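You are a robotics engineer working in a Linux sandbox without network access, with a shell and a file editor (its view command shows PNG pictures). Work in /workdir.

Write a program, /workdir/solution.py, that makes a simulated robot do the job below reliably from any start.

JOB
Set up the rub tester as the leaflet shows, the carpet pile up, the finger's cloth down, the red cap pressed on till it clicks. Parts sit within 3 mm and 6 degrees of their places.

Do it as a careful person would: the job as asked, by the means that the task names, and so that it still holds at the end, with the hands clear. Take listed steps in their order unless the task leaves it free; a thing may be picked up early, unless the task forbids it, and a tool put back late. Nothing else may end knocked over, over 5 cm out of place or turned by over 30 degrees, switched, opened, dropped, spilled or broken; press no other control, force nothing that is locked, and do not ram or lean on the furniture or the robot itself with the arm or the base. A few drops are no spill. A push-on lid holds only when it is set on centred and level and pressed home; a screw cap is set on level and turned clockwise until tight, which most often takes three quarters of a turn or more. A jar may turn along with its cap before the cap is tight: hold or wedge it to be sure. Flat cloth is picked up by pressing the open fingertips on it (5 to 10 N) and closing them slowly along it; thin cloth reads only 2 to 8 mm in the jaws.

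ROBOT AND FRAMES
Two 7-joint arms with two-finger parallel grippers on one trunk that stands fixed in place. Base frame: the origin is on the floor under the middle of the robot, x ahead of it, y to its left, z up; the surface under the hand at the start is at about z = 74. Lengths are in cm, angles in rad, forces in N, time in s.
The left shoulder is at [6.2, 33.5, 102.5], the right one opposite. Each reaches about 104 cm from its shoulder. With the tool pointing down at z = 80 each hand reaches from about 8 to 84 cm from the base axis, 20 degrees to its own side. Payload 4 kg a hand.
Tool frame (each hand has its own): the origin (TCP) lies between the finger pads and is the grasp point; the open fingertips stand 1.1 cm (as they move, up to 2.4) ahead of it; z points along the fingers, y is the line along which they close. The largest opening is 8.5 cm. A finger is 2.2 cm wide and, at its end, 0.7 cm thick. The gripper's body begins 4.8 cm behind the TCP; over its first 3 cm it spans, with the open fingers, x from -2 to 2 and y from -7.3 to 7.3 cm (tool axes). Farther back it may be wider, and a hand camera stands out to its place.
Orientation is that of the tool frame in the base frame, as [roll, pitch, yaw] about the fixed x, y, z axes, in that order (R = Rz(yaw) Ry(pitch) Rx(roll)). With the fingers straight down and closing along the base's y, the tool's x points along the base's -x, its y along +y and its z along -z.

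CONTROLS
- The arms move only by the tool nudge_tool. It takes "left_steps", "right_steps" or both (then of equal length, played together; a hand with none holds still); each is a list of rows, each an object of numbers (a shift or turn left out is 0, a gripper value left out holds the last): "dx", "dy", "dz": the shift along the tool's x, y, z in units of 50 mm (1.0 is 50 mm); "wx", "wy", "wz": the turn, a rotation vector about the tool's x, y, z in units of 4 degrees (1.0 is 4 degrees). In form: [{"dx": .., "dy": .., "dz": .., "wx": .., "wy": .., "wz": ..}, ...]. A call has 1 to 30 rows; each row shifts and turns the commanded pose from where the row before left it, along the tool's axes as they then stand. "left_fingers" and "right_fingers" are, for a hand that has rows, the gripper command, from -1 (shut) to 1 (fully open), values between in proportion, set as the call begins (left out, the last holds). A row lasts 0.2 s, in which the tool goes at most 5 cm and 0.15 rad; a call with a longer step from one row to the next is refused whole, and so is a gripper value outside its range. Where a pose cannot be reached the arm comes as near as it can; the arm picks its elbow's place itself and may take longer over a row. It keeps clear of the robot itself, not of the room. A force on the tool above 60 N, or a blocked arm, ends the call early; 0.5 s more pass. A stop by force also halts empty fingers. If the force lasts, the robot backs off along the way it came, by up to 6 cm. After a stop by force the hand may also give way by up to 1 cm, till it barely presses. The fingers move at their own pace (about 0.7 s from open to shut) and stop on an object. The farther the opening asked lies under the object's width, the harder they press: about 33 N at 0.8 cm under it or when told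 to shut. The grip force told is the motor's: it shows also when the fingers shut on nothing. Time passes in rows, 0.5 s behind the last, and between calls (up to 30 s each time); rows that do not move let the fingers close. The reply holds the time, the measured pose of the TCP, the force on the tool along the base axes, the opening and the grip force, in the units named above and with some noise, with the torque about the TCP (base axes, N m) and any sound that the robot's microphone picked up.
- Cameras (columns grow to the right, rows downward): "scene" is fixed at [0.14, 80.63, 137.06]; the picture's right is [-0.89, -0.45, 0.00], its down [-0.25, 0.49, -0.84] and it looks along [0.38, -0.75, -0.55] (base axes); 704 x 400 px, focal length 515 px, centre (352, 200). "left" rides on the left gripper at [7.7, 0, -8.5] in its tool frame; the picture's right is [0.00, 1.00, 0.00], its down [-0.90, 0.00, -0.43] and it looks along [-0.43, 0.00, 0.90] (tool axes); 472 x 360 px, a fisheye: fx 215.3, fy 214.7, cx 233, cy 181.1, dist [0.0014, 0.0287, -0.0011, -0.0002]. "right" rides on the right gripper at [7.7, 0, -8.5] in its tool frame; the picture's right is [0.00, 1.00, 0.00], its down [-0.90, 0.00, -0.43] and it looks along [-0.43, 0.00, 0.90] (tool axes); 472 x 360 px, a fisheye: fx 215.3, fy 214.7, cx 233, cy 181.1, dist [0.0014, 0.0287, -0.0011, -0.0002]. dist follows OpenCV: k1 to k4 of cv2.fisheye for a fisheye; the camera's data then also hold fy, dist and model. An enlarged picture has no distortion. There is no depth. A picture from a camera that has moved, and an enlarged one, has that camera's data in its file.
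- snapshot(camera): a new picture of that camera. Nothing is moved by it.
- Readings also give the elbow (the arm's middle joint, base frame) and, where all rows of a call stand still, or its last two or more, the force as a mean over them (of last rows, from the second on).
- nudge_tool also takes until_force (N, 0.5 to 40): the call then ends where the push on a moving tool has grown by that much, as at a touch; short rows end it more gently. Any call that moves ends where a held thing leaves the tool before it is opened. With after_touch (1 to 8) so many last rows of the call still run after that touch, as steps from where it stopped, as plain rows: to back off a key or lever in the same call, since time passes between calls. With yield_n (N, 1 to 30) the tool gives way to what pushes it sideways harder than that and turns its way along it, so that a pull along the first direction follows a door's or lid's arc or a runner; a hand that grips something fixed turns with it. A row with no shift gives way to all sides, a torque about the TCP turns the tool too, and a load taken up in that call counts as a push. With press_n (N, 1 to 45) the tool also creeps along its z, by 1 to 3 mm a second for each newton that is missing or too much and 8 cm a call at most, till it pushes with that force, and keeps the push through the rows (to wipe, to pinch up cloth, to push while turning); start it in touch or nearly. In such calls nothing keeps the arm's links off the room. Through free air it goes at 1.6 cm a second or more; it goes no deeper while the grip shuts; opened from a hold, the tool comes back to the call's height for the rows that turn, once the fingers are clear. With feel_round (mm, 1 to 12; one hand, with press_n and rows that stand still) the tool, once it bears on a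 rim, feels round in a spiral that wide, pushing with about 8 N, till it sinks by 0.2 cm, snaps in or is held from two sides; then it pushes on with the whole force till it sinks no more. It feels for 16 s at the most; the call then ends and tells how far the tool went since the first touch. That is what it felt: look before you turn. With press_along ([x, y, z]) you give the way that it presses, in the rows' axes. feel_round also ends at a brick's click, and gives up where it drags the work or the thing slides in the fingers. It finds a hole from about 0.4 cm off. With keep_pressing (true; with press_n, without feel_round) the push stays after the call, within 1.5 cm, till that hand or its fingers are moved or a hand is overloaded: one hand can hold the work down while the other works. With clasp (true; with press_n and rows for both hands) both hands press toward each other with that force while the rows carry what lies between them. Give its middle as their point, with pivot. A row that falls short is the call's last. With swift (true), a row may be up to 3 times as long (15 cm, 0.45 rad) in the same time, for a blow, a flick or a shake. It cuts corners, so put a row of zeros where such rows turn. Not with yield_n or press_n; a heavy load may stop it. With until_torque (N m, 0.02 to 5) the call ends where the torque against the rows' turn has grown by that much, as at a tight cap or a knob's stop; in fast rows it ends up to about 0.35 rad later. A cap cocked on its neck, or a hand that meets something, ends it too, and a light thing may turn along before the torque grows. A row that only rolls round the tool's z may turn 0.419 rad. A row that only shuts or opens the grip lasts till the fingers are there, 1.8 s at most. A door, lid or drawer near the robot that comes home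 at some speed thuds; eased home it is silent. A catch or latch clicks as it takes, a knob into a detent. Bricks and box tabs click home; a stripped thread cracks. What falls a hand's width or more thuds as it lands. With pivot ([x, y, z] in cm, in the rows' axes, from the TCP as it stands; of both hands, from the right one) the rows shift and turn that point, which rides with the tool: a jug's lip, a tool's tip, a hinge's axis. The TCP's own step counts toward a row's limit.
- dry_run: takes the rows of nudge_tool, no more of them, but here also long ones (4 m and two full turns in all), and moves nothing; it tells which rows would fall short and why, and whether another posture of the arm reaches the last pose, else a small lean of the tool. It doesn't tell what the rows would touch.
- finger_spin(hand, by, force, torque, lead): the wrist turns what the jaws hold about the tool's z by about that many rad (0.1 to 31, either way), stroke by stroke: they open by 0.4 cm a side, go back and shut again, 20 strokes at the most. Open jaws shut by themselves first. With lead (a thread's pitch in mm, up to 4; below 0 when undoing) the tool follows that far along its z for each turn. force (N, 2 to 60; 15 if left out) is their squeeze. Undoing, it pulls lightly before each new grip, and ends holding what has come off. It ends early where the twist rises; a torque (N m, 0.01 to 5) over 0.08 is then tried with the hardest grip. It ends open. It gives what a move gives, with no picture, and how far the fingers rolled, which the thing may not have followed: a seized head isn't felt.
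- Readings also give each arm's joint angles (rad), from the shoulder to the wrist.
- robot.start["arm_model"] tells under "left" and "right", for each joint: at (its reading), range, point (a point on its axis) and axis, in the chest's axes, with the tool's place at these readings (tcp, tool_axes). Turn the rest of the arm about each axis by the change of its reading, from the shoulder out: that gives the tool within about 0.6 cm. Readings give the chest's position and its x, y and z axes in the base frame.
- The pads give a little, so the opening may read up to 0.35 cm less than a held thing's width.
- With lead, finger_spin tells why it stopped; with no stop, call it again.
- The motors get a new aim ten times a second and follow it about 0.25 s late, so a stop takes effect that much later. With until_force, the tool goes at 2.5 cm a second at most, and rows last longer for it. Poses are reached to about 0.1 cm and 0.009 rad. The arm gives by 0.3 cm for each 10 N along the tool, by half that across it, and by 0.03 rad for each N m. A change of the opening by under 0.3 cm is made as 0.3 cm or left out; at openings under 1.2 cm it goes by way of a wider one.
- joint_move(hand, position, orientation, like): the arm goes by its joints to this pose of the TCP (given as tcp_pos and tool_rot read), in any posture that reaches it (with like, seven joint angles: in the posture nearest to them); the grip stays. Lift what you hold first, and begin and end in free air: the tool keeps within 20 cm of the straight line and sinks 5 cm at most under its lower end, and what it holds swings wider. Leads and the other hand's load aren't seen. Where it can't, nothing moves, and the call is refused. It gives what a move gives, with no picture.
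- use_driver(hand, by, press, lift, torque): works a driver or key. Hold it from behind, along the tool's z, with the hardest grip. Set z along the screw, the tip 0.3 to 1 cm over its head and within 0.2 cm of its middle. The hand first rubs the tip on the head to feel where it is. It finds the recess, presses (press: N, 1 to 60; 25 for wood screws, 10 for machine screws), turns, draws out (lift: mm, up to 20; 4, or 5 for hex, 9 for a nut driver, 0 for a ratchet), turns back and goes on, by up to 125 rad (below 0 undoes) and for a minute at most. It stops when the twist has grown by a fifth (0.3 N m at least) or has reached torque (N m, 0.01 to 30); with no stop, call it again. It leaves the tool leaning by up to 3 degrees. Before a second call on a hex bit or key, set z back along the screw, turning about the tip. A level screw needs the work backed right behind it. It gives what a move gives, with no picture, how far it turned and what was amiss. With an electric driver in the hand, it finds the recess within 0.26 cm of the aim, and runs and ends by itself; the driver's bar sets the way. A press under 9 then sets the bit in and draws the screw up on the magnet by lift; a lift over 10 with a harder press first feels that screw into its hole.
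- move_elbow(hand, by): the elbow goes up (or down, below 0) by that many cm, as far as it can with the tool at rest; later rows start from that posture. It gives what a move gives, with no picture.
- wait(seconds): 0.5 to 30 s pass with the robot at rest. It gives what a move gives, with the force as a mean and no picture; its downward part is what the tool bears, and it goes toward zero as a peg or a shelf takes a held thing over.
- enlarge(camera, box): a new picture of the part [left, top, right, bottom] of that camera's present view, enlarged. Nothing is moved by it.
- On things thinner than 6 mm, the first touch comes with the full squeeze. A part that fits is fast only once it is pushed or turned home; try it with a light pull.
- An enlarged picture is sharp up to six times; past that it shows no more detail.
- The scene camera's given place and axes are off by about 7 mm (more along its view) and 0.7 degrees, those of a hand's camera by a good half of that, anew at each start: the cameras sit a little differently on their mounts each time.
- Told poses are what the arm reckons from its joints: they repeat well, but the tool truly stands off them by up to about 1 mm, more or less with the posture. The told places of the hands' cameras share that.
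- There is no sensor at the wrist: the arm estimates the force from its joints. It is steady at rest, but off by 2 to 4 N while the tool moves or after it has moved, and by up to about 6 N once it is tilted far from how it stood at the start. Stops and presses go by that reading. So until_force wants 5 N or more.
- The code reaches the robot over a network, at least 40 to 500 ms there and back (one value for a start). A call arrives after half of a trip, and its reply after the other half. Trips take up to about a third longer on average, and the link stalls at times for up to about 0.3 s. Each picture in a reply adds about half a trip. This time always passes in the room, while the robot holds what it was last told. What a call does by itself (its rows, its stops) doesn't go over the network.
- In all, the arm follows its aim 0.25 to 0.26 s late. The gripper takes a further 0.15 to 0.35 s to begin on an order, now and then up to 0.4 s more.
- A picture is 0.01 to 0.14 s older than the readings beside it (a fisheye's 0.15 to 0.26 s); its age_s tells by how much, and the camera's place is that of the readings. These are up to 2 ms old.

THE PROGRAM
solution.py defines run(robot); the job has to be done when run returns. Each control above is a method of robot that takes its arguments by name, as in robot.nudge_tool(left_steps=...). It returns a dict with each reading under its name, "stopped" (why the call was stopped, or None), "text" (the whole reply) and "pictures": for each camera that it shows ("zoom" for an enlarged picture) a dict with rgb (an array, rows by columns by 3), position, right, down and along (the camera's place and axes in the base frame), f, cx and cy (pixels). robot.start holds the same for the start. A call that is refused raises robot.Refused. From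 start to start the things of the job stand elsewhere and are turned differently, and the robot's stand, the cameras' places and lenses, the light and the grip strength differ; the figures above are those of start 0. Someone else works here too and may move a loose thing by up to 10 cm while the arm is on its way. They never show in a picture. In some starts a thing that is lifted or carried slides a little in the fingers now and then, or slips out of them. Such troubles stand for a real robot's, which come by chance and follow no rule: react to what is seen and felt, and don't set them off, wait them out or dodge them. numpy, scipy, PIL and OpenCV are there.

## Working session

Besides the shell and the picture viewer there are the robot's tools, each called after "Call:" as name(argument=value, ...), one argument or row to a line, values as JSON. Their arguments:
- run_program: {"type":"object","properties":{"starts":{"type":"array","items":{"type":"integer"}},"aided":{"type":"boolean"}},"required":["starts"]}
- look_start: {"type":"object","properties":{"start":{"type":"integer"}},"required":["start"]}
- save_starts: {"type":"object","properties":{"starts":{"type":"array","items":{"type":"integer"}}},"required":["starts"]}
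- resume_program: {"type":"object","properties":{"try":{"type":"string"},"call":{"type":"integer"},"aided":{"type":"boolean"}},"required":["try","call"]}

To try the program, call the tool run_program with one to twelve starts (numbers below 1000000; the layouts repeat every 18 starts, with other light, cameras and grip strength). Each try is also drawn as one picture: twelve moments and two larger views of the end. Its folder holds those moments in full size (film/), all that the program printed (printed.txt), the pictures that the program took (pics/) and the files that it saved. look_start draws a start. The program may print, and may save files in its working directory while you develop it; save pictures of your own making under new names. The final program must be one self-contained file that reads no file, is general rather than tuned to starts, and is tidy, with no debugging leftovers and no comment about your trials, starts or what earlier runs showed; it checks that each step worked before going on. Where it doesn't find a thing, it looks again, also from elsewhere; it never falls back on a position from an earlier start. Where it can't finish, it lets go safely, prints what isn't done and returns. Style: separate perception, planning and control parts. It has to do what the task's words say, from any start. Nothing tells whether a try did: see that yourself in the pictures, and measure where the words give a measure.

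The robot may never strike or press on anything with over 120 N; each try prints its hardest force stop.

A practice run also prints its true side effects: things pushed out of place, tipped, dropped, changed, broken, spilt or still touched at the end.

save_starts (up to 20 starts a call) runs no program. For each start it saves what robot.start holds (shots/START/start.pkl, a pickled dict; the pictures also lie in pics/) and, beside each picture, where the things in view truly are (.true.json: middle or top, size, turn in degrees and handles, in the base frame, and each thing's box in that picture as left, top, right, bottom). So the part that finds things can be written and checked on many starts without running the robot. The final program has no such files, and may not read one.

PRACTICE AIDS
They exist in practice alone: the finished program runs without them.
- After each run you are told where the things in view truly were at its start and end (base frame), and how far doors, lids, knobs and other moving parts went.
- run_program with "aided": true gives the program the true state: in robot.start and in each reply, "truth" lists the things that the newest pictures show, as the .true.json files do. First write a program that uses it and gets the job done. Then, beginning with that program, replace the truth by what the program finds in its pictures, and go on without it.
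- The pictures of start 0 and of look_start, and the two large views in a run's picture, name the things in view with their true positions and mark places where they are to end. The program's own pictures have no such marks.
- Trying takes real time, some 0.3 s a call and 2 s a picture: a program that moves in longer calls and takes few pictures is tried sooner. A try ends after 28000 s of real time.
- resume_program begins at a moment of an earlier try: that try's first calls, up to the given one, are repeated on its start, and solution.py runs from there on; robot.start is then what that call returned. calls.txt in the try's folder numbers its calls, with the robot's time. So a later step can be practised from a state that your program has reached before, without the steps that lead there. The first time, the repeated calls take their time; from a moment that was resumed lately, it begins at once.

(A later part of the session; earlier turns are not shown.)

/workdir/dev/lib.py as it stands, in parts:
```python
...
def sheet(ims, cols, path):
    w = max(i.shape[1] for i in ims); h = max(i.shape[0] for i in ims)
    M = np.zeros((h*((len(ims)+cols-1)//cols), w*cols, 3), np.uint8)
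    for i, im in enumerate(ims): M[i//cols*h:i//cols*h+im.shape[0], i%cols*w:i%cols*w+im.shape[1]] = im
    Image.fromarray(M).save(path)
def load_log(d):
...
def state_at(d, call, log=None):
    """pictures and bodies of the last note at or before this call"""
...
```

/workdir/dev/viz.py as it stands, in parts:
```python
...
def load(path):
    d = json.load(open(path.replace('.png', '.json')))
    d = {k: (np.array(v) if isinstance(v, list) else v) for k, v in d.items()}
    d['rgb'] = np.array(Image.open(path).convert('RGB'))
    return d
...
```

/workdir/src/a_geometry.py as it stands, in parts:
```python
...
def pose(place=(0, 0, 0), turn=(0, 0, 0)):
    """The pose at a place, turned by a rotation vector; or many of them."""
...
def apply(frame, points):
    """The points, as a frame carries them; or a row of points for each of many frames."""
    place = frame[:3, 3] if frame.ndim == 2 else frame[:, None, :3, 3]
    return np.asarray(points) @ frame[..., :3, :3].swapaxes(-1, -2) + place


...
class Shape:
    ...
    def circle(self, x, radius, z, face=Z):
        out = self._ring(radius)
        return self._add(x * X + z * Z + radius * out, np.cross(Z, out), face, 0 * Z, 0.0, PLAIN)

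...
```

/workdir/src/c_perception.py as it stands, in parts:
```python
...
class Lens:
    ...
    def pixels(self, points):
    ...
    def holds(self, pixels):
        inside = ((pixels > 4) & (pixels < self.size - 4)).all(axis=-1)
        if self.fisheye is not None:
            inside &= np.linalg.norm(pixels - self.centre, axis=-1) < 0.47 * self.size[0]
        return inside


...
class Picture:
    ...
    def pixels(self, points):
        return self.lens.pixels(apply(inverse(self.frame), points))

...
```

```bash
cd /workdir && cat > dev/sum2.py <<'EOF'
# only the story: setbacks, odd plans, where parts were found, crashes
import sys,re,glob,os
for pat in sys.argv[1:]:
  for f in sorted(glob.glob(f'/workdir/runs/{pat}*/notes.txt')):
    print('==',f.split('/')[-2]); n=0; last=None; started=False; pend=None
    for l in open(f):
        l=l.rstrip(); w=l.split()
        if len(w)<2 or not l.startswith('#'): print(l[:160]); continue
        k=w[1]; l0=re.sub(r' \{.*','',l)
        nums=[list(map(float,x.split())) for x in re.findall(r'\[([-0-9. ]*)\]',l0)]
        if k=='plan': started=True
        if k=='locate': last=w[2]; best=l0; continue
        if k=='at':
            if started: pend=f"{w[0]}    {last} at {[round(v,1) for v in nums[0]]} up {nums[1]}".replace(',','')
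            continue
        out=None
        if k in('SETBACK','CRASH','REFUSED','cpu','dragged','felt'): out=l0
        if k=='plan' and not('seat' in l and 'lean [0, 0]' in l): out=l0
        if k=='down' and abs(nums[0][2])>=0.28: out=l0
        if k=='pressed' and 'snap' not in l: out=l0
        if k=='TEXT' and not('heard' in l or 'left the tool' in l): out=l0
        if k in('plan','SETBACK','cpu','fitted') and pend: 
            if '0.0 0.0 1.0' not in pend.replace('-0.0','0.0') or os.environ.get('A'): print(pend)
            pend=None
        if out:
            n+=1
            if n<=int(os.environ.get('N',40)) or k=='cpu': print(out.replace('; the commanded pose is now the measured one','').replace('(left hand)','').replace('SETBACK ','!')[:150])
EOF
python3 dev/sum2.py 019
```

```text
== 019_start49
#71 !DROPPED carpet [55.79 9.18 83.52]
#114 plan carpet DRAG at [26.  -9.6  3.2] way [ 5.  -3.3  0. ]
#123 dragged [-3.25 -5.10 0.17] [0.10 -0.20 4.90]
#243 !DROPPED frame [45.13 8.25 81.60]
#284    frame at [24.9 -17.3 1.6] up [0.11 -0.15 0.98]
#285 plan frame seat grip 0 at [-0.   0.   2.1] lean [10, 0] open 8.0
#362 !DROPPED block [48.05 40.49 82.47]
#425 !stopped in row 8 : the held thing left the tool [51.06 38.21 83.57]
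#467    block at [-3.9 -10.8 1.4] up [0.89 0.46 -0.0]
#468 plan block REST[ -8. -13.   1.] tilt 89 grip 1 at [ 0.  -1.4  0.3] lean [15, 15] open 8.2
#513    block at [-8.0 -13.0 1.4] up [0.0 1.0 0.0]
#514 plan block REST[-10. -13.   1.] tilt 0 grip 1 at [ 0.  -1.2  2.1] lean [30, 60] open 8.2
#556    block at [-10.0 -13.0 0.9] up [0.01 -0.03 1.0]
#557 plan block seat grip 0 at [-0.   0.   2.6] lean [2, 0] open 5.0
#629 !DROPPED arm [47.30 26.14 85.85]
#749 !DROPPED cap [57.15 33.66 87.66]
#790    cap at [9.7 -7.3 1.3] up [0.84 -0.54 0.08]
#791 plan cap DRAG at [ 9.7 -7.5  4.9] way [-1.2 -5.9  0. ]
#800 dragged [-5.87 1.05 -1.81] [1.40 1.20 0.50]
#843    cap at [8.7 -9.0 1.2] up [0.91 -0.42 0.03]
#844 plan cap REST[  6. -17.   1.] tilt 0 grip 0 at [1.4 0.  2.7] lean [43, 45] open 3.3
#953 !stopped in row 2 : the held thing left the tool [49.58 30.96 82.87]
#1072 !DROPPED weight [58.69 13.93 89.41]
#1111 !there is no way to take the weight [69.96 13.81 94.17]
#1146 !there is no way to take the weight [70.13 13.86 94.41]
#1181 !there is no way to take the weight [70.05 13.89 94.32]
#1216 !there is no way to take the weight [69.98 13.77 94.17]
#1251 !there is no way to take the weight [70.10 13.83 94.44]
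#1286 !there is no way to take the weight [70.00 13.89 94.21]
#1322 !there is no way to take the weight [70.11 13.85 94.40]
#1357 !there is no way to take the weight [70.12 13.86 94.25]
#1391 !there is no way to take the weight [70.04 13.75 94.27]
#1427 !there is no way to take the weight [70.04 13.84 94.17]
#1464 !there is no way to take the weight [70.14 13.82 94.20]
#1499 !there is no way to take the weight [70.09 13.96 94.15]
#1534 !there is no way to take the weight [70.03 13.77 94.30]
#1569 !there is no way to take the weight [69.97 13.86 94.31]
#1604 !there is no way to take the weight [70.02 13.82 94.16]
#1639 !there is no way to take the weight [69.98 13.76 94.35]
#1672 !there is no way to take the weight [70.09 13.83 94.46]
#1708 !there is no way to take the weight [70.10 13.82 94.29]
#1742 !there is no way to take the weight [69.96 13.84 94.12]
#1742 cpu 454.00
== 019_start50
#72 !DROPPED carpet [63.51 11.51 83.58]
#116    carpet at [25.5 -2.0 4.8] up [-0.06 -0.58 0.82]
#117 plan carpet DRAG at [25.2 -2.3  7.5] way [ 1.2 -5.9  0. ]
#125 dragged [-5.85 -1.21 -2.79] [0.00 -0.10 0.60]
#170    carpet at [25.5 -2.1 4.7] up [-0.06 -0.57 0.82]
#171 plan carpet DRAG at [26.1 -1.8  7.9] way [ 1.2 -5.9  0. ]
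#181 dragged [-5.80 -1.17 -1.64] [-0.70 -1.30 0.00]
#221    carpet at [25.5 -2.0 4.8] up [-0.06 -0.58 0.81]
#222 plan carpet DRAG at [24.3 -2.2  7.4] way [ 1.2 -5.9  0. ]
#231 dragged [-5.91 -1.11 -2.13] [-0.10 0.40 0.20]
#276    carpet at [25.5 -2.0 4.8] up [-0.07 -0.57 0.82]
#277 plan carpet DRAG at [25.2 -2.4  7.6] way [-1.2 -5.9  0. ]
#285 dragged [-5.86 1.17 -2.85] [1.00 0.20 1.10]
#326    carpet at [25.5 -2.1 4.7] up [-0.07 -0.57 0.82]
#327 plan carpet DRAG at [26.  -2.2  7.7] way [ 3.3 -5.   0. ]
#332 TEXT left hand would fall short: row 3 (row 3: joint 6 at its end (1 is at the shoulder); short by 0.8 cm and 0.471 rad; another posture of the a
#333 plan carpet REST[ 18. -17.   0.] tilt 0 grip 0 at [5.8 0.  2.6] lean [44, 30] open 7.2
#338 plan carpet seat grip 0 at [2.9 0.  2.7] lean [35, 15] open 7.2
#356 !the jaws missed the carpet [57.68 3.05 83.89]
#400    carpet at [25.5 -3.1 3.9] up [-0.0 -0.2 0.98]
#401 plan carpet seat grip 0 at [-1.2  0.   2.5] lean [11, 0] open 7.2
#443 down [0.04 -0.04 0.36] [-0.30 -0.10 0.50]
#490 !DROPPED frame [53.63 5.72 81.71]
#604 !DROPPED block [61.02 34.91 84.55]
#646    block at [1.5 -10.6 1.4] up [0.16 -0.99 -0.0]
#647 plan finger REST[ 18. -13.   3.] tilt 0 grip 0 at [-0.  0.  5.] lean [0, 0] open 3.8
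#695 plan block REST[ 24. -21.   1.] tilt 89 grip 1 at [-0.   1.4  0.7] lean [0, 0] open 8.2
#737 TEXT left hand would fall short: row 11, 12 (row 11: joint 4 at its end (1 is at the shoulder); short by 1.5 cm and 0.541 rad; another posture of
#736    block at [23.9 -21.0 1.4] up [1.0 0.0 0.01]
#738 plan block REST[ 24. -21.   1.] tilt 0 grip 1 at [-0.   1.2  2.1] lean [30, 60] open 8.2
#772 TEXT left hand out of reach, approached as far as the arm can: row 2 (row 2: joint 4 at its end (1 is at the shoulder); short by 0.1 cm and 0.087
#772 !the arm fell short [38.00 7.93 85.33]
#793 TEXT left hand out of reach, approached as far as the arm can: row 24 (row 24: joint 6, 7 at its end (1 is at the shoulder); short by 0.9 cm and 
#793 !the arm fell short [51.05 4.38 98.88]
#808 TEXT left hand out of reach, approached as far as the arm can: row 24 (row 24: joint 6, 7 at its end (1 is at the shoulder); short by 1.0 cm and 
#808 !the arm fell short [51.12 4.35 98.90]
#826 TEXT left hand out of reach, approached as far as the arm can: row 24 (row 24: joint 6, 7 at its end (1 is at the shoulder); short by 1.0 cm and 
#826 !the arm fell short [51.11 4.40 98.86]
#844 TEXT left hand out of reach, approached as far as the arm can: row 24 (row 24: joint 6, 7 at its end (1 is at the shoulder); short by 0.9 cm and 
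#844 !the arm fell short [51.06 4.38 98.94]
#860 TEXT left hand out of reach, approached as far as the arm can: row 24 (row 24: joint 6, 7 at its end (1 is at the shoulder); short by 0.9 cm and 
#860 !the arm fell short [51.03 4.42 98.89]
#876 TEXT left hand out of reach, approached as far as the arm can: row 24 (row 24: joint 6, 7 at its end (1 is at the shoulder); short by 1.0 cm and 
#876 !the arm fell short [51.07 4.38 98.85]
#893 TEXT left hand out of reach, approached as far as the arm can: row 24 (row 24: joint 6, 7 at its end (1 is at the shoulder); short by 0.9 cm and 
#893 !the arm fell short [51.03 4.46 98.95]
#908 TEXT left hand out of reach, approached as far as the arm can: row 24 (row 24: joint 6, 7 at its end (1 is at the shoulder); short by 0.9 cm and 
#908 !the arm fell short [51.11 4.27 98.89]
#1042 cpu 199.61
== 019_start51
#72 !DROPPED carpet [61.83 5.80 83.79]
#118 plan carpet DRAG at [23.1 -8.8  3.2] way [ 3.3 -5.   0. ]
#126 dragged [-4.82 -3.43 0.14] [0.80 -0.30 7.10]
#180 !the carpet isn't where it was seen [49.33 1.01 79.41]
#263 down [0.00 0.02 0.39] [0.40 -1.00 -0.50]
#319 !DROPPED frame [61.48 1.37 85.80]
#435 !DROPPED block [62.50 28.82 84.58]
#478    block at [-6.8 1.0 1.4] up [-0.99 0.14 -0.0]
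#479 plan block REST[ 26. -17.   1.] tilt 0 grip 1 at [ 0.  -1.2  2.1] lean [30, 60] open 8.2
#521 TEXT left hand out of reach, approached as far as the arm can: row 7 (row 7: joint 7 at its end (1 is at the shoulder); short by 0.4 cm and 0.122
#521 !the arm fell short [48.76 1.05 86.22]
#526 TEXT left hand out of reach, approached as far as the arm can: row 2 (row 2: joint 6, 7 at its end (1 is at the shoulder); short by 1.8 cm and 0.
#526 !the arm fell short [48.69 1.23 92.04]
#531 TEXT left hand out of reach, approached as far as the arm can: row 4 (row 4: joint 6, 7 at its end (1 is at the shoulder); short by 1.1 cm and 0.
#532 TEXT left hand out of reach, approached as far as the arm can: row 2 (row 2: joint 6, 7 at its end (1 is at the shoulder); short by 0.8 cm and 0.
#532 !the arm fell short [48.45 1.69 96.88]
#534 TEXT left hand out of reach, approached as far as the arm can: row 2 (row 2: joint 6, 7 at its end (1 is at the shoulder); short by 1.8 cm and 0.
#534 !the arm fell short [48.05 3.73 96.99]
#536 TEXT left hand out of reach, approached as far as the arm can: row 2 (row 2: joint 6, 7 at its end (1 is at the shoulder); short by 1.7 cm and 0.
#536 !the arm fell short [47.56 5.86 97.09]
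#538 TEXT left hand out of reach, approached as far as the arm can: row 2 (row 2: joint 6, 7 at its end (1 is at the shoulder); short by 1.7 cm and 0.
#538 !the arm fell short [47.11 7.95 97.14]
#540 TEXT left hand out of reach, approached as far as the arm can: row 1 (row 1: joint 6, 7 at its end (1 is at the shoulder); short by 0.7 cm and 0.
#540 !the arm fell short [46.84 9.11 97.15]
#542 TEXT left hand out of reach, approached as far as the arm can: row 1 (row 1: joint 6, 7 at its end (1 is at the shoulder); short by 0.9 cm and 0.
#542 !the arm fell short [46.57 10.25 97.23]
#545 TEXT left hand out of reach, approached as far as the arm can: row 1 (row 1: joint 6, 7 at its end (1 is at the shoulder); short by 0.8 cm and 0.
#545 !the arm fell short [46.33 11.28 97.18]
#547 TEXT left hand out of reach, approached as far as the arm can: row 1 (row 1: joint 6, 7 at its end (1 is at the shoulder); short by 0.8 cm and 0.
#547 !the arm fell short [46.16 12.30 97.21]
#549 TEXT left hand out of reach, approached as far as the arm can: row 1 (row 1: joint 6, 7 at its end (1 is at the shoulder); short by 0.8 cm and 0.
#549 !the arm fell short [45.82 13.31 97.34]
#552 TEXT left hand out of reach, approached as far as the arm can: row 1 (row 1: joint 6, 7 at its end (1 is at the shoulder); short by 0.8 cm and 0.
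#552 !the arm fell short [45.62 14.47 97.31]
#554 TEXT left hand out of reach, approached as far as the arm can: row 1 (row 1: joint 6, 7 at its end (1 is at the shoulder); short by 0.8 cm and 0.
#554 !the arm fell short [45.32 15.58 97.35]
#556 TEXT left hand out of reach, approached as far as the arm can: row 1 (row 1: joint 6, 7 at its end (1 is at the shoulder); short by 0.8 cm and 0.
#556 !the arm fell short [45.08 16.64 97.37]
#558 TEXT left hand out of reach, approached as far as the arm can: row 1 (row 1: joint 6, 7 at its end (1 is at the shoulder); short by 0.8 cm and 0.
#558 !the arm fell short [44.83 17.86 97.46]
#561 TEXT left hand out of reach, approached as far as the arm can: row 1 (row 1: joint 6, 7 at its end (1 is at the shoulder); short by 0.7 cm and 0.
#570 cpu 130.88
== 019_start52
#74 !DROPPED carpet [68.22 11.69 83.50]
#116    carpet at [23.8 -1.4 3.8] up [-0.06 0.03 1.0]
#117 plan carpet seat grip 0 at [-0.   0.   2.3] lean [4, 0] open 7.2
#138 !stopped in row 4 : the held thing left the tool [68.45 11.44 83.59]
#183    carpet at [21.7 -0.6 4.8] up [-0.2 -0.06 0.98]
#184 plan carpet seat grip 0 at [-0.   0.   2.3] lean [12, 0] open 7.2
#255 !DROPPED frame [54.68 4.33 81.20]
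#311 !stopped in row 1 : the held thing left the tool [50.41 2.04 79.80]
#429 !DROPPED block [64.96 36.55 84.19]
#471 plan block seat grip 0 at [-2.5  0.   2.8] lean [15, 15] open 3.7
#539 !DROPPED arm [55.64 31.31 85.79]
#602 !stopped in row 3 : the held thing left the tool [50.83 35.11 80.95]
#713 !DROPPED cap [65.98 32.02 87.74]
#756    cap at [3.3 -15.5 1.2] up [0.2 0.98 -0.0]
#757 plan cap REST[  8. -17.   1.] tilt 89 grip 1 at [-1.9  0.   1.2] lean [0, 0] open 4.7
#799    cap at [7.9 -17.0 1.2] up [-0.02 1.0 -0.01]
#800 plan cap REST[  8. -15.   1.] tilt 89 grip 1 at [-1.9  0.   1.2] lean [1, 0] open 4.7
#844    cap at [8.0 -15.0 1.2] up [0.0 1.0 0.0]
#845 plan cap REST[  8. -15.   1.] tilt 89 grip 1 at [-1.9 -0.   1.2] lean [2, 0] open 4.7
#888    cap at [8.5 -15.0 1.2] up [0.01 1.0 0.02]
#889 plan cap REST[  8. -15.   1.] tilt 89 grip 1 at [-1.9  0.   1.2] lean [1, 0] open 4.7
#911 !stopped in row 8 : the held thing left the tool [53.53 23.76 78.72]
#955    cap at [8.3 -15.0 1.2] up [0.62 0.78 0.04]
#956 plan cap REST[  8. -15.   1.] tilt 89 grip 1 at [-1.9 -0.   1.2] lean [3, 0] open 4.7
#1002    cap at [8.0 -15.1 1.3] up [-0.02 1.0 0.08]
#1003 plan cap REST[  8. -15.   1.] tilt 89 grip 0 at [-1.9  0.   1.1] lean [5, 0] open 4.6
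#1047    cap at [7.9 -15.1 1.3] up [-0.0 1.0 0.1]
#1048 plan cap REST[  6. -15.   1.] tilt 89 grip 1 at [-1.9 -0.   1.2] lean [6, 0] open 4.7
#1091    cap at [6.1 -15.1 1.2] up [-0.03 1.0 0.04]
#1092 plan cap REST[  8. -17.   1.] tilt 89 grip 0 at [-1.9  0.   1.1] lean [2, 0] open 4.6
#1135    cap at [8.0 -16.9 1.3] up [-1.0 0.01 0.07]
#1136 plan cap REST[  8. -15.   1.] tilt 0 grip 0 at [1.6 0.  2.7] lean [41, 45] open 4.6
#1252 !DROPPED finger [68.60 14.21 89.16]
#1281    finger at [14.7 11.7 3.3] up [0.52 0.59 -0.62]
#1281 !there is no way to take the finger [52.02 54.03 98.99]
#1307    finger at [15.8 12.6 2.3] up [-0.23 -0.71 0.66]
#1307 !there is no way to take the finger [52.11 53.91 99.03]
#1333    finger at [15.6 12.6 2.3] up [-0.25 -0.71 0.65]
#1333 !there is no way to take the finger [51.93 54.02 98.88]
#1358    finger at [15.6 12.5 2.3] up [-0.24 -0.72 0.65]
#1358 !there is no way to take the finger [52.08 54.06 98.99]
#1384    finger at [15.1 12.3 2.3] up [-0.25 -0.72 0.65]
#1384 !there is no way to take the finger [52.14 53.97 99.00]
#1410    finger at [15.3 12.4 2.3] up [-0.25 -0.71 0.66]
#1410 !there is no way to take the finger [52.04 53.96 99.01]
#1437    finger at [14.3 11.8 3.3] up [0.51 0.6 -0.62]
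#1437 !there is no way to take the finger [52.11 54.06 99.04]
#1464    finger at [14.5 12.0 3.1] up [0.61 0.54 -0.57]
#1464 !there is no way to take the finger [52.00 54.02 98.96]
#1490    finger at [15.5 12.5 2.3] up [-0.24 -0.71 0.66]
#1490 !there is no way to take the finger [51.89 53.99 98.96]
#1517    finger at [15.3 12.4 2.3] up [-0.28 -0.71 0.65]
#1517 !there is no way to take the finger [52.03 54.01 99.03]
#1546    finger at [14.8 11.6 3.6] up [0.42 0.61 -0.68]
#1546 !there is no way to take the finger [51.90 54.03 98.93]
#1573    finger at [14.9 12.2 2.3] up [-0.2 -0.71 0.68]
#1573 !there is no way to take the finger [51.86 53.97 99.01]
#1598    finger at [14.8 11.6 3.5] up [0.44 0.6 -0.67]
#1598 !there is no way to take the finger [51.99 54.00 98.98]
#1623    finger at [15.6 12.3 2.3] up [-0.27 -0.71 0.65]
#1623 !there is no way to take the finger [51.99 53.92 99.08]
#1649    finger at [15.2 12.5 2.3] up [-0.27 -0.72 0.64]
#1649 !there is no way to take the finger [52.00 53.99 98.95]
#1676    finger at [14.8 11.4 3.7] up [0.37 0.62 -0.69]
#1676 !there is no way to take the finger [52.11 53.88 99.01]
#1701    finger at [14.8 11.6 3.5] up [0.44 0.61 -0.66]
#1701 !there is no way to take the finger [51.96 53.98 98.93]
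#1727    finger at [15.0 12.1 2.3] up [-0.23 -0.71 0.67]
#1727 !there is no way to take the finger [52.10 54.07 99.03]
#1754    finger at [7.0 11.3 2.1] up [-0.58 -0.59 0.56]
#1754 cpu 567.69
== 019_start53
#54 !the carpet isn't where it was seen [38.03 -11.60 79.28]
#118 !DROPPED carpet [53.33 6.22 81.00]
#202 down [-0.00 -0.04 0.40] [1.70 -2.00 0.00]
#245 !DROPPED frame [49.15 6.03 83.98]
#285    frame at [21.6 -8.5 2.7] up [-0.0 -0.28 0.96]
#286 plan frame seat grip 0 at [-2.8 -0.   2.1] lean [16, 0] open 8.0
#360 !DROPPED block [46.44 28.15 83.64]
#474 !DROPPED arm [39.32 28.68 86.05]
#583 !DROPPED cap [53.38 29.30 87.67]
#626    cap at [-13.8 -12.3 1.2] up [0.41 0.91 0.03]
#627 plan cap REST[ -2. -13.   1.] tilt 0 grip 0 at [1.7 0.  2.3] lean [28, 60] open 4.6
#738 !DROPPED finger [39.31 19.50 81.78]
#848 !DROPPED weight [53.77 9.71 89.37]
#887    weight at [20.9 13.6 2.3] up [0.85 0.53 0.0]
#899 !the finger isn't to be seen [65.60 29.42 94.35]
#927    finger at [-0.6 14.5 2.0] up [0.93 0.09 -0.35]
#937 !the finger isn't to be seen [65.63 30.89 93.86]
#980    finger at [9.9 16.1 1.6] up [-0.94 -0.02 0.35]
#980 !there is no way to take the finger [66.43 20.68 95.57]
#1006    finger at [-0.3 13.9 3.0] up [0.79 0.26 -0.55]
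#1017 !the finger isn't to be seen [65.05 30.45 93.36]
#1049    finger at [-0.6 14.4 2.0] up [0.93 0.08 -0.35]
#1059 !the finger isn't to be seen [65.67 30.75 93.98]
#1090    finger at [-0.6 14.4 2.0] up [0.93 0.08 -0.35]
#1101 !the finger isn't to be seen [65.74 30.69 93.89]
#1132    finger at [-8.5 13.3 2.9] up [0.82 0.2 -0.54]
#1141 !the finger isn't to be seen [64.13 38.38 86.92]
#1171    finger at [-0.6 14.5 2.0] up [0.93 0.08 -0.35]
#1183 !the finger isn't to be seen [65.65 30.72 93.96]
#1225    finger at [9.5 16.1 1.7] up [-0.93 -0.02 0.36]
#1225 !there is no way to take the finger [66.52 20.62 95.62]
#1252    finger at [-0.6 14.6 2.0] up [0.93 0.08 -0.36]
#1262 !the finger isn't to be seen [65.72 30.71 93.94]
#1304    finger at [9.5 16.1 1.7] up [-0.93 -0.03 0.37]
#1304 !there is no way to take the finger [66.49 20.79 95.47]
#1332    finger at [-0.3 14.1 2.7] up [0.85 0.21 -0.49]
#1341 !the finger isn't to be seen [65.33 30.46 93.32]
#1372    finger at [50.8 -0.6 4.7] up [0.56 -0.15 -0.81]
#1372 !there is no way to take the finger [52.07 53.96 99.04]
#1398    finger at [-0.6 14.4 1.9] up [0.94 0.07 -0.34]
#1408 !the finger isn't to be seen [65.64 30.79 93.89]
#1439    finger at [-0.5 14.5 2.1] up [0.92 0.1 -0.38]
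#1449 !the finger isn't to be seen [65.59 30.74 93.97]
#1481    finger at [-0.5 14.5 2.0] up [0.93 0.08 -0.35]
#1491 !the finger isn't to be seen [65.60 30.72 93.87]
#1524    finger at [-0.6 14.4 2.0] up [0.94 0.08 -0.35]
#1535 !the finger isn't to be seen [65.61 30.79 93.97]
#1564    finger at [-0.6 14.5 1.8] up [0.95 0.06 -0.32]
#1575 !the finger isn't to be seen [65.65 30.69 93.88]
#1579 cpu 575.50
== 019_start55
#70 !DROPPED carpet [58.26 11.68 80.82]
#192 !DROPPED frame [57.51 11.62 86.35]
#234    frame at [20.2 -2.1 4.5] up [-0.0 -0.01 1.0]
#235 plan frame seat grip 0 at [-0.   0.   2.1] lean [1, 0] open 8.0
#312 !DROPPED block [57.28 33.69 84.39]
#353    block at [-14.4 -5.0 1.4] up [-0.63 -0.78 -0.0]
#354 plan block REST[-12. -13.   1.] tilt 0 grip 1 at [ 0.  -0.7  2.4] lean [60, 30] open 8.2
#396 TEXT left hand out of reach, approached as far as the arm can: row 10 (row 10: joint 6, 7 at its end (1 is at the shoulder); short by 0.3 cm and 
#396 !the arm fell short [45.41 46.07 86.02]
#401 TEXT left hand out of reach, approached as far as the arm can: row 2 (row 2: joint 6, 7 at its end (1 is at the shoulder); short by 1.8 cm and 0.
#401 !the arm fell short [45.21 46.14 91.78]
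#405 TEXT left hand out of reach, approached as far as the arm can: row 5 (row 5: joint 6, 7 at its end (1 is at the shoulder); short by 0.9 cm and 0.
#406 TEXT left hand out of reach, approached as far as the arm can: row 2 (row 2: joint 6, 7 at its end (1 is at the shoulder); short by 0.8 cm and 0.
#406 !the arm fell short [44.68 46.29 96.93]
#408 TEXT left hand out of reach, approached as far as the arm can: row 1 (row 1: joint 6, 7 at its end (1 is at the shoulder); short by 1.0 cm and 0.
#408 !the arm fell short [44.33 45.51 97.03]
#410 TEXT left hand out of reach, approached as far as the arm can: row 1 (row 1: joint 6, 7 at its end (1 is at the shoulder); short by 1.1 cm and 0.
#410 !the arm fell short [43.88 44.65 97.08]
#412 TEXT left hand out of reach, approached as far as the arm can: row 1 (row 1: joint 6, 7 at its end (1 is at the shoulder); short by 1.0 cm and 0.
#412 !the arm fell short [43.54 43.83 97.21]
#414 TEXT left hand out of reach, approached as far as the arm can: row 1 (row 1: joint 6, 7 at its end (1 is at the shoulder); short by 1.3 cm and 0.
#414 !the arm fell short [43.40 43.54 97.20]
#416 TEXT left hand out of reach, approached as far as the arm can: row 1 (row 1: joint 6, 7 at its end (1 is at the shoulder); short by 1.6 cm and 0.
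#416 !the arm fell short [43.23 43.22 97.25]
#418 TEXT left hand out of reach, approached as far as the arm can: row 1 (row 1: joint 6, 7 at its end (1 is at the shoulder); short by 1.6 cm and 0.
#418 !the arm fell short [43.10 42.84 97.28]
#420 TEXT left hand out of reach, approached as far as the arm can: row 1 (row 1: joint 6, 7 at its end (1 is at the shoulder); short by 1.5 cm and 0.
#420 !the arm fell short [42.95 42.63 97.37]
#423 TEXT left hand out of reach, approached as far as the arm can: row 1 (row 1: joint 6, 7 at its end (1 is at the shoulder); short by 1.5 cm and 0.
#423 !the arm fell short [42.79 42.35 97.34]
#425 TEXT left hand out of reach, approached as far as the arm can: row 1 (row 1: joint 6, 7 at its end (1 is at the shoulder); short by 1.4 cm and 0.
#425 !the arm fell short [42.67 42.05 97.41]
#427 TEXT left hand out of reach, approached as far as the arm can: row 1 (row 1: joint 6, 7 at its end (1 is at the shoulder); short by 1.4 cm and 0.
#427 !the arm fell short [42.58 41.86 97.38]
#429 TEXT left hand out of reach, approached as far as the arm can: row 1 (row 1: joint 6, 7 at its end (1 is at the shoulder); short by 1.4 cm and 0.
#429 !the arm fell short [42.42 41.60 97.48]
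#431 TEXT left hand out of reach, approached as far as the arm can: row 1 (row 1: joint 6, 7 at its end (1 is at the shoulder); short by 1.7 cm and 0.
#431 !the arm fell short [42.33 41.40 97.48]
#433 TEXT left hand out of reach, approached as far as the arm can: row 1 (row 1: joint 6, 7 at its end (1 is at the shoulder); short by 1.7 cm and 0.
#433 !the arm fell short [42.16 41.27 97.48]
#435 TEXT left hand out of reach, approached as far as the arm can: row 1 (row 1: joint 6, 7 at its end (1 is at the shoulder); short by 1.7 cm and 0.
#435 !the arm fell short [42.07 41.06 97.50]
#440 cpu 92.10
```

```bash
cd /workdir && cat > dev/joints.py <<'EOF'
import pickle,sys,numpy as np
log=pickle.load(open(f'/workdir/runs/{sys.argv[1]}/log.pkl','rb'))
for i in range(int(sys.argv[2]),int(sys.argv[3])+1):
    n,k,r=log[i]
    if n in('wait','enlarge','snapshot'): continue
    if n=='dry_run': print(i,'dry',r['text'][:100].replace('\n',' ')); continue
    print(i,n[:5],len(k.get('left_steps',[])), np.round(r['left_tcp_pos'],1), np.round(r['left_tool_rot'],2), np.round(r['left_joint angles'],2), (r.get('stopped') or '')[:30])
EOF
python3 dev/joints.py 019_start55 353 408; python3 - <<'EOF'
import pickle
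log=pickle.load(open('/workdir/runs/019_start55/log.pkl','rb'))
m=log[0][2]['arm_model']['left']
for k,v in m.items(): print(k,v)
EOF
```

```text
354 dry every row is in reach
355 nudge 30 [52.  47.6 85.3] [-3.12 -0.96 -0.4 ] [-1.53  1.12 -1.1   2.23  3.08  0.14 -1.71] 
356 nudge 3 [52.2 47.4 85.1] [-3.13 -1.05 -0.69] [-1.56  1.25 -1.1   1.99  3.01 -0.31 -1.38] 
360 nudge 2 [52.3 47.3 80.1] [-3.13 -1.05 -0.7 ] [-1.52  1.33 -1.    1.97  2.85 -0.28 -1.12] 
363 nudge 9 [52.3 47.3 75.9] [ 3.14 -1.05 -0.68] [-1.48  1.38 -0.9   1.94  2.62 -0.28 -0.84] 
365 nudge 1 [52.3 47.3 75.9] [ 3.14 -1.06 -0.67] [-1.49  1.39 -0.9   1.94  2.62 -0.27 -0.84] 
368 nudge 1 [52.3 47.3 76. ] [-3.13 -1.05 -0.69] [-1.49  1.38 -0.91  1.95  2.62 -0.26 -0.83] 
370 nudge 1 [52.3 47.3 75.9] [ 3.14 -1.05 -0.68] [-1.48  1.38 -0.9   1.94  2.62 -0.28 -0.84] 
372 nudge 1 [52.3 47.3 75.9] [-3.13 -1.05 -0.7 ] [-1.48  1.38 -0.9   1.94  2.62 -0.28 -0.83] 
373 nudge 4 [52.3 47.3 75.9] [-3.13 -1.05 -0.7 ] [-1.48  1.38 -0.9   1.94  2.62 -0.28 -0.83] 
375 nudge 2 [52.4 47.4 77.4] [-3.12 -1.05 -0.7 ] [-1.48  1.34 -0.91  1.95  2.6  -0.29 -0.84] 
376 nudge 18 [46.1 44.  77.8] [-3.14  0.52  0.  ] [ 0.2   1.07  0.76  1.41  2.69 -1.39 -2.52] 
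379 nudge 1 [46.  44.  77.4] [ 3.13  0.54 -0.  ] [ 0.18  1.08  0.75  1.4   2.69 -1.4  -2.52] 
382 nudge 1 [46.1 44.  77.4] [ 3.14  0.54 -0.  ] [ 0.19  1.09  0.75  1.4   2.69 -1.41 -2.52] 
383 nudge 11 [46.  44.  76.3] [ 3.14  0.53 -0.01] [ 0.19  1.1   0.75  1.41  2.68 -1.38 -2.52] stopped in row 9 (left hand): 
385 nudge 4 [46.  44.  76.3] [ 3.14  0.53 -0.01] [ 0.19  1.1   0.75  1.41  2.68 -1.38 -2.52] 
387 nudge 4 [48.  43.9 79.7] [ 3.14  0.53 -0.01] [ 0.2   1.08  0.8   1.32  2.68 -1.49 -2.52] 
388 nudge 3 [48.  43.9 85.6] [ 3.14  0.53 -0.01] [ 0.21  1.    0.84  1.29  2.72 -1.6  -2.52] 
389 nudge 17 [45.  40.1 86.1] [ 3.14  0.   -1.68] [ 0.25  0.5   0.59  1.96  2.76 -0.79 -0.91] 
393 nudge 17 [49.2 45.6 86. ] [3.14 0.   0.42] [ 0.39  0.78  1.11  1.79  2.35 -1.09 -2.55] 
396 nudge 17 [45.4 46.1 86. ] [3.13 0.   1.49] [ 0.4   1.54  2.09  1.92  1.78 -2.05 -3.06] 
398 nudge 4 [45.4 46.1 86. ] [3.13 0.   1.49] [ 0.4   1.54  2.09  1.92  1.78 -2.05 -3.06] 
400 nudge 5 [45.3 46.  90. ] [3.13 0.   1.49] [ 0.4   1.46  2.13  1.87  1.87 -2.06 -3.06] 
401 nudge 5 [45.2 46.1 91.8] [3.13 0.   1.49] [ 0.4   1.41  2.13  1.85  1.91 -2.05 -3.06] 
403 nudge 4 [45.2 46.1 91.8] [3.13 0.   1.49] [ 0.4   1.41  2.13  1.85  1.91 -2.05 -3.06] 
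405 nudge 5 [44.9 46.2 95. ] [3.13 0.   1.49] [ 0.4   1.34  2.16  1.8   1.96 -2.06 -3.06] 
406 nudge 3 [44.7 46.3 96.9] [3.12 0.   1.48] [ 0.41  1.28  2.16  1.78  2.   -2.05 -3.06] 
408 nudge 7 [44.3 45.5 97. ] [ 3.12 -0.    1.48] [ 0.43  1.28  2.17  1.8   2.01 -2.05 -3.06] 
at [0.09774, 0.14888, 0.62727, 1.51861, -0.08657, 1.50325, -2.61241]
range [[-3.05433, 3.05433], [-2.19911, 2.19911], [-3.05433, 3.05433], [0.03491, 2.53073], [-3.05433, 3.05433], [-2.04204, 2.04204], [-3.05433, 3.05433]]
point [[6.0, 33.0, -12.84], [6.05, 33.53, 0.0], [9.22, 33.86, 20.81], [12.65, 33.01, 41.55], [30.9, 42.98, 40.07], [40.03, 48.31, 39.35], [40.02, 48.3, 22.6]]
axis [[0.0, 0.0, -1.0], [0.0977, 0.9952, 0.0], [0.1477, -0.0145, 0.9889], [-0.4987, 0.8624, 0.0871], [0.8607, 0.5046, -0.0684], [-0.5057, 0.8627, 0.0009], [-0.0013, 0.0003, -1.0]]
slides [False, False, False, False, False, False, False]
tcp [40.0, 48.3, 8.4]
tool_axes [[-1.0, -0.001, 0.0013], [-0.001, 1.0, 0.0003], [-0.0013, 0.0003, -1.0]]
```

```bash
cd /workdir && ls shots shots/0 shots/0/pics runs/019_start53 | head -60; python3 - <<'EOF'
import json,glob
for i in range(18):
    for c in ('scene','left','right'):
        for t in json.load(open(f'/workdir/shots/{i}/pics/000_{c}.true.json'))['things']:
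            if 'leaflet' in t['name']: print(i,c,t)
EOF
```

```text
runs/019_start53:
calls.txt
film
film.png
fits.pkl
log.pkl
notes.txt
pics
printed.txt
solution.py

shots:
0
1
10
11
12
13
14
15
16
17
2
3
4
5
6
7
8
9

shots/0:
pics
start.pkl

shots/0/pics:
000_left.json
000_left.png
000_left.true.json
000_right.json
000_right.png
000_right.true.json
000_scene.json
000_scene.png
000_scene.true.json
0 scene {'name': 'leaflet', 'centre': [72.3, 10.2, 87.3], 'size': [42.0, 19.3, 26.5], 'yaw': -94.0, 'tilt': 0, 'foot_top_z': [74.0, 100.5], 'box': [64, 54, 294, 270]}
0 left {'name': 'leaflet', 'centre': [72.3, 10.2, 87.3], 'size': [42.0, 19.3, 26.5], 'yaw': -94.0, 'tilt': 0, 'foot_top_z': [74.0, 100.5], 'box': [10, 187, 195, 327]}
0 right {'name': 'leaflet', 'centre': [72.3, 10.2, 87.3], 'size': [42.0, 19.3, 26.5], 'yaw': -94.0, 'tilt': 0, 'foot_top_z': [74.0, 100.5], 'box': [180, 214, 386, 349]}
4 scene {'name': 'leaflet', 'centre': [75.8, 3.3, 87.3], 'size': [42.0, 19.3, 26.5], 'yaw': -87.0, 'tilt': 0, 'foot_top_z': [74.0, 100.5], 'box': [163, 39, 306, 208]}
4 left {'name': 'leaflet', 'centre': [75.8, 3.3, 87.3], 'size': [42.0, 19.3, 26.5], 'yaw': -87.0, 'tilt': 0, 'foot_top_z': [74.0, 100.5], 'box': [-22, 198, 129, 359]}
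4 right {'name': 'leaflet', 'centre': [75.8, 3.3, 87.3], 'size': [42.0, 19.3, 26.5], 'yaw': -87.0, 'tilt': 0, 'foot_top_z': [74.0, 100.5], 'box': [130, 239, 335, 343]}
12 scene {'name': 'leaflet', 'centre': [74.3, 7.9, 87.3], 'size': [42.0, 19.3, 26.5], 'yaw': -105.0, 'tilt': 0, 'foot_top_z': [74.0, 100.5], 'box': [359, 72, 574, 256]}
12 left {'name': 'leaflet', 'centre': [74.3, 7.9, 87.3], 'size': [42.0, 19.3, 26.5], 'yaw': -105.0, 'tilt': 0, 'foot_top_z': [74.0, 100.5], 'box': [-3, 187, 186, 342]}
12 right {'name': 'leaflet', 'centre': [74.3, 7.9, 87.3], 'size': [42.0, 19.3, 26.5], 'yaw': -105.0, 'tilt': 0, 'foot_top_z': [74.0, 100.5], 'box': [163, 224, 377, 372]}
```

View /workdir/runs/019_start53/film.png

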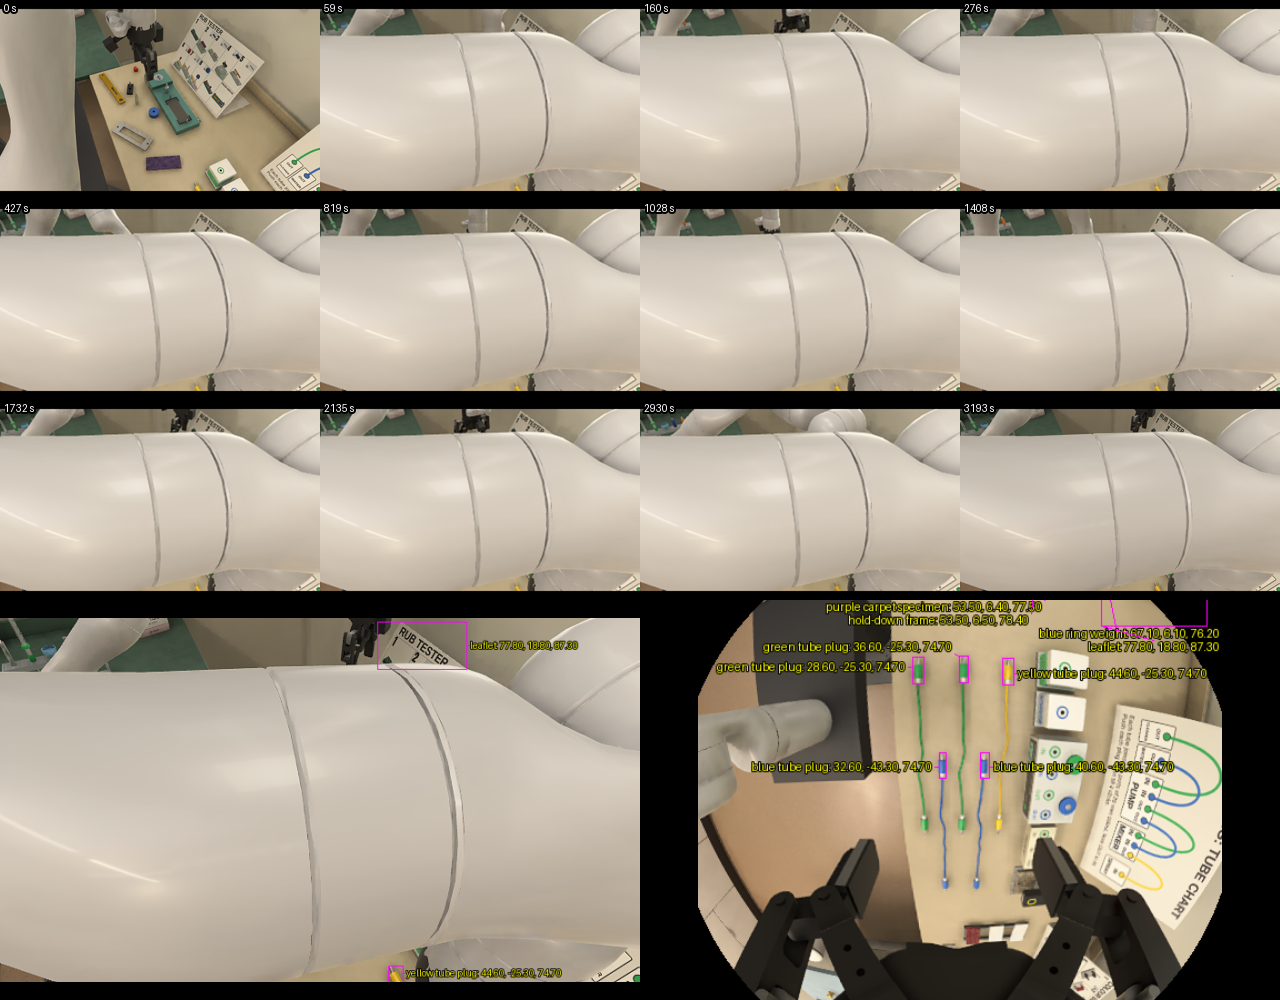

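```bash
cd /workdir && cat > dev/t23.py <<'EOF'
exec(open('/workdir/dev/lib.py').read())
d='/workdir/runs/019_start53'; log=load_log(d)
pics,bodies=state_at(d,44,log)
ims=[]
F=pose((77.8,18.8,74.0),np.radians(-86)*Z)
for i in (3,5,6,8,10):
    p=pics[i]; im=np.ascontiguousarray(p.rgb.copy())
    for dy,col in ((19.3,(255,0,0)),(13.4,(0,0,255))):
        c=np.array([(-21,-9.65,0),(21,-9.65,0),(21,-9.65+dy,26.5),(-21,-9.65+dy,26.5),(-21,-9.65,0)])
        pts=np.concatenate([np.linspace(a,b,60) for a,b in zip(c,c[1:])])
        px=p.pixels(apply(F,pts))
        for q in px[p.lens.holds(px)]: cv2.circle(im,tuple(int(v) for v in q),1,col,-1)
    ims.append(im)
sheet(ims,3,'/workdir/pics/a.png')
EOF
python3 dev/t23.py; sed -n '/^#8[34][0-9] /,/^#899/p' runs/019_start53/notes.txt | cut -c1-200 | head -30; grep -n "#7[3-9][0-9] \|#8[0-2][0-9] " runs/019_start53/notes.txt | grep "down\|fitted\|SETB\|measure fin" | cut -c1-200
```

```text
#830    follow 0.99 24/22 or 0.99 24/22 0.00
#830 follow weight 0.99 24/22 0.03
#843 grip 4.51 [0.040 -0.010 -0.021] [0.00 -1.00 -0.90]
#848 SETBACK DROPPED weight [53.77 9.71 89.37]
#878 locate weight 0.64 5/87 0.54 -67/122 0.97 46/83
#878    at [21.01 13.63 2.32] [0.86 0.51 0.03]
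#878 locate finger 0.00 -0/0 0.52 -28/89 0.67 30/92 {arm 1271/1669/436 0.86, cap 162/192/32 0.65, car 506/682/384 0.00, fra 1599/1693/378 0.98, blo 0/0/105 0.91, fin 14/72/12 0.49}
#878    at [0.86 14.15 2.34] [-0.59 -0.42 0.69]
#887 locate weight 0.29 -2/44 0.00 -10/0 0.95 37/44
#887    at [20.93 13.60 2.29] [0.85 0.53 0.00]
#899 locate finger 0.30 -7/70 0.00 0/0 0.39 24/63
208:#738 SETBACK DROPPED finger [39.31 19.50 81.78]
228:#814 down [-0.024 0.006 0.034] [-0.10 -0.70 -0.70]   
230:#821   measure finger 1.00 [17.87 -0.09 4.00] [0.000 0.000 0.000]
231:#821 fitted finger {fra 310/321/378 1.00, car 80/90/384 0.00, arm 354/360/436 0.99, blo 0/0/105 0.00, cap 0/0/32 0.00}
```

View /workdir/pics/a.png

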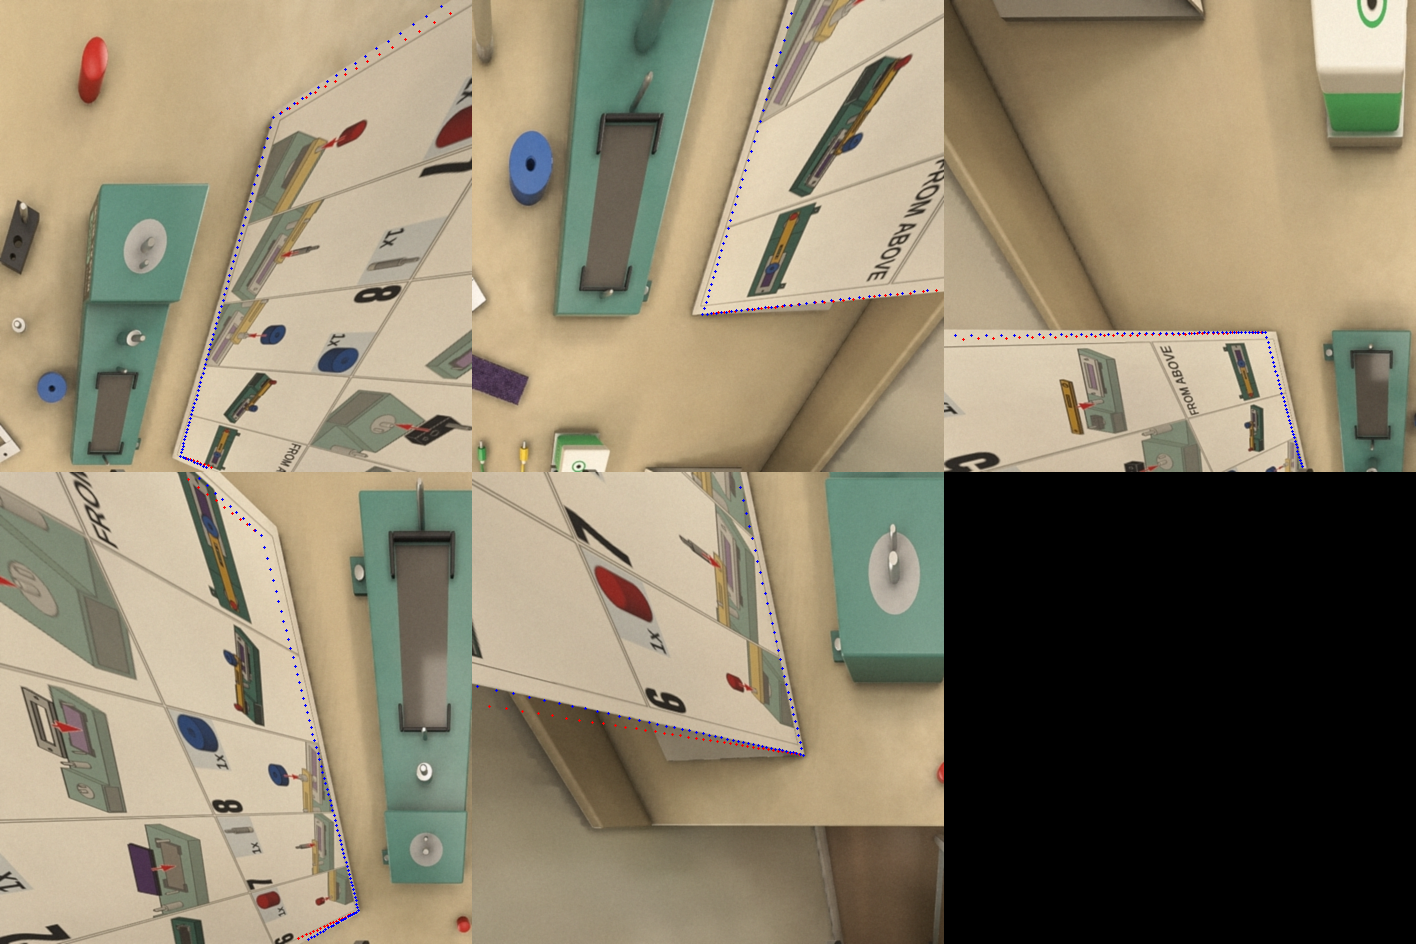

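```bash
cd /workdir && python3 - <<'EOF'
import pickle,glob,numpy as np,re
tot=0
for f in sorted(glob.glob('/workdir/runs/0*/log.pkl')):
    try: log=pickle.load(open(f,'rb'))
    except Exception as e: continue
    out=[]; takes=0; hold={}
    for i,(n,k,r) in enumerate(log):
        for side in('left','right'):
            if side+'_tcp_pos' not in r: continue
            h=r[side+'_grip_force']>5 and r[side+'_opening']>0.4
            if h and side not in hold: hold[side]=(r['clock'],np.array(r[side+'_tcp_pos']),r[side+'_opening']); takes+=1
            if side in hold and 'left the tool' in (r.get('stopped') or '') :
                t,p,o=hold[side]; d=np.array(r[side+'_tcp_pos'])-p
                out.append(f"w{o:.1f} up{d[2]:.0f} far{np.hypot(*d[:2]):.0f}")
            if not h: hold.pop(side,None)
    if takes>2: print(f.split('/')[-2],takes,'; '.join(out))
EOF
```

```text
009_start0 4 w3.0 up11 far12
010_start1 7 
010_start3 7 w2.8 up8 far0; w2.8 up8 far0; w2.4 up11 far14
010_start4 7 
011_start10 3 w2.8 up9 far3
011_start11 3 w5.0 up5 far8
011_start9 3 
012_start15 4 
012_start17 3 
012_start19 4 
012_start21 4 
012_start22 3 
013_start29 3 w2.8 up11 far0
014_start1 6 
015_start1 7 
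016_start2 7 w5.8 up5 far22
016_start3 5 w5.0 up7 far20
016_start4 7 
018_start48 13 w5.8 up13 far0; w5.8 up12 far6; w3.0 up8 far4; w1.6 up7 far5
018_start49 7 
018_start50 5 
018_start51 7 
018_start52 8 
018_start53 5 
018_start54 7 
018_start55 7 
019_start49 17 w2.8 up7 far6; w1.6 up3 far0
019_start50 9 
019_start51 6 
019_start52 23 w5.0 up4 far3; w3.0 up4 far0; w2.5 up2 far0
019_start53 14 
019_start55 6 
```

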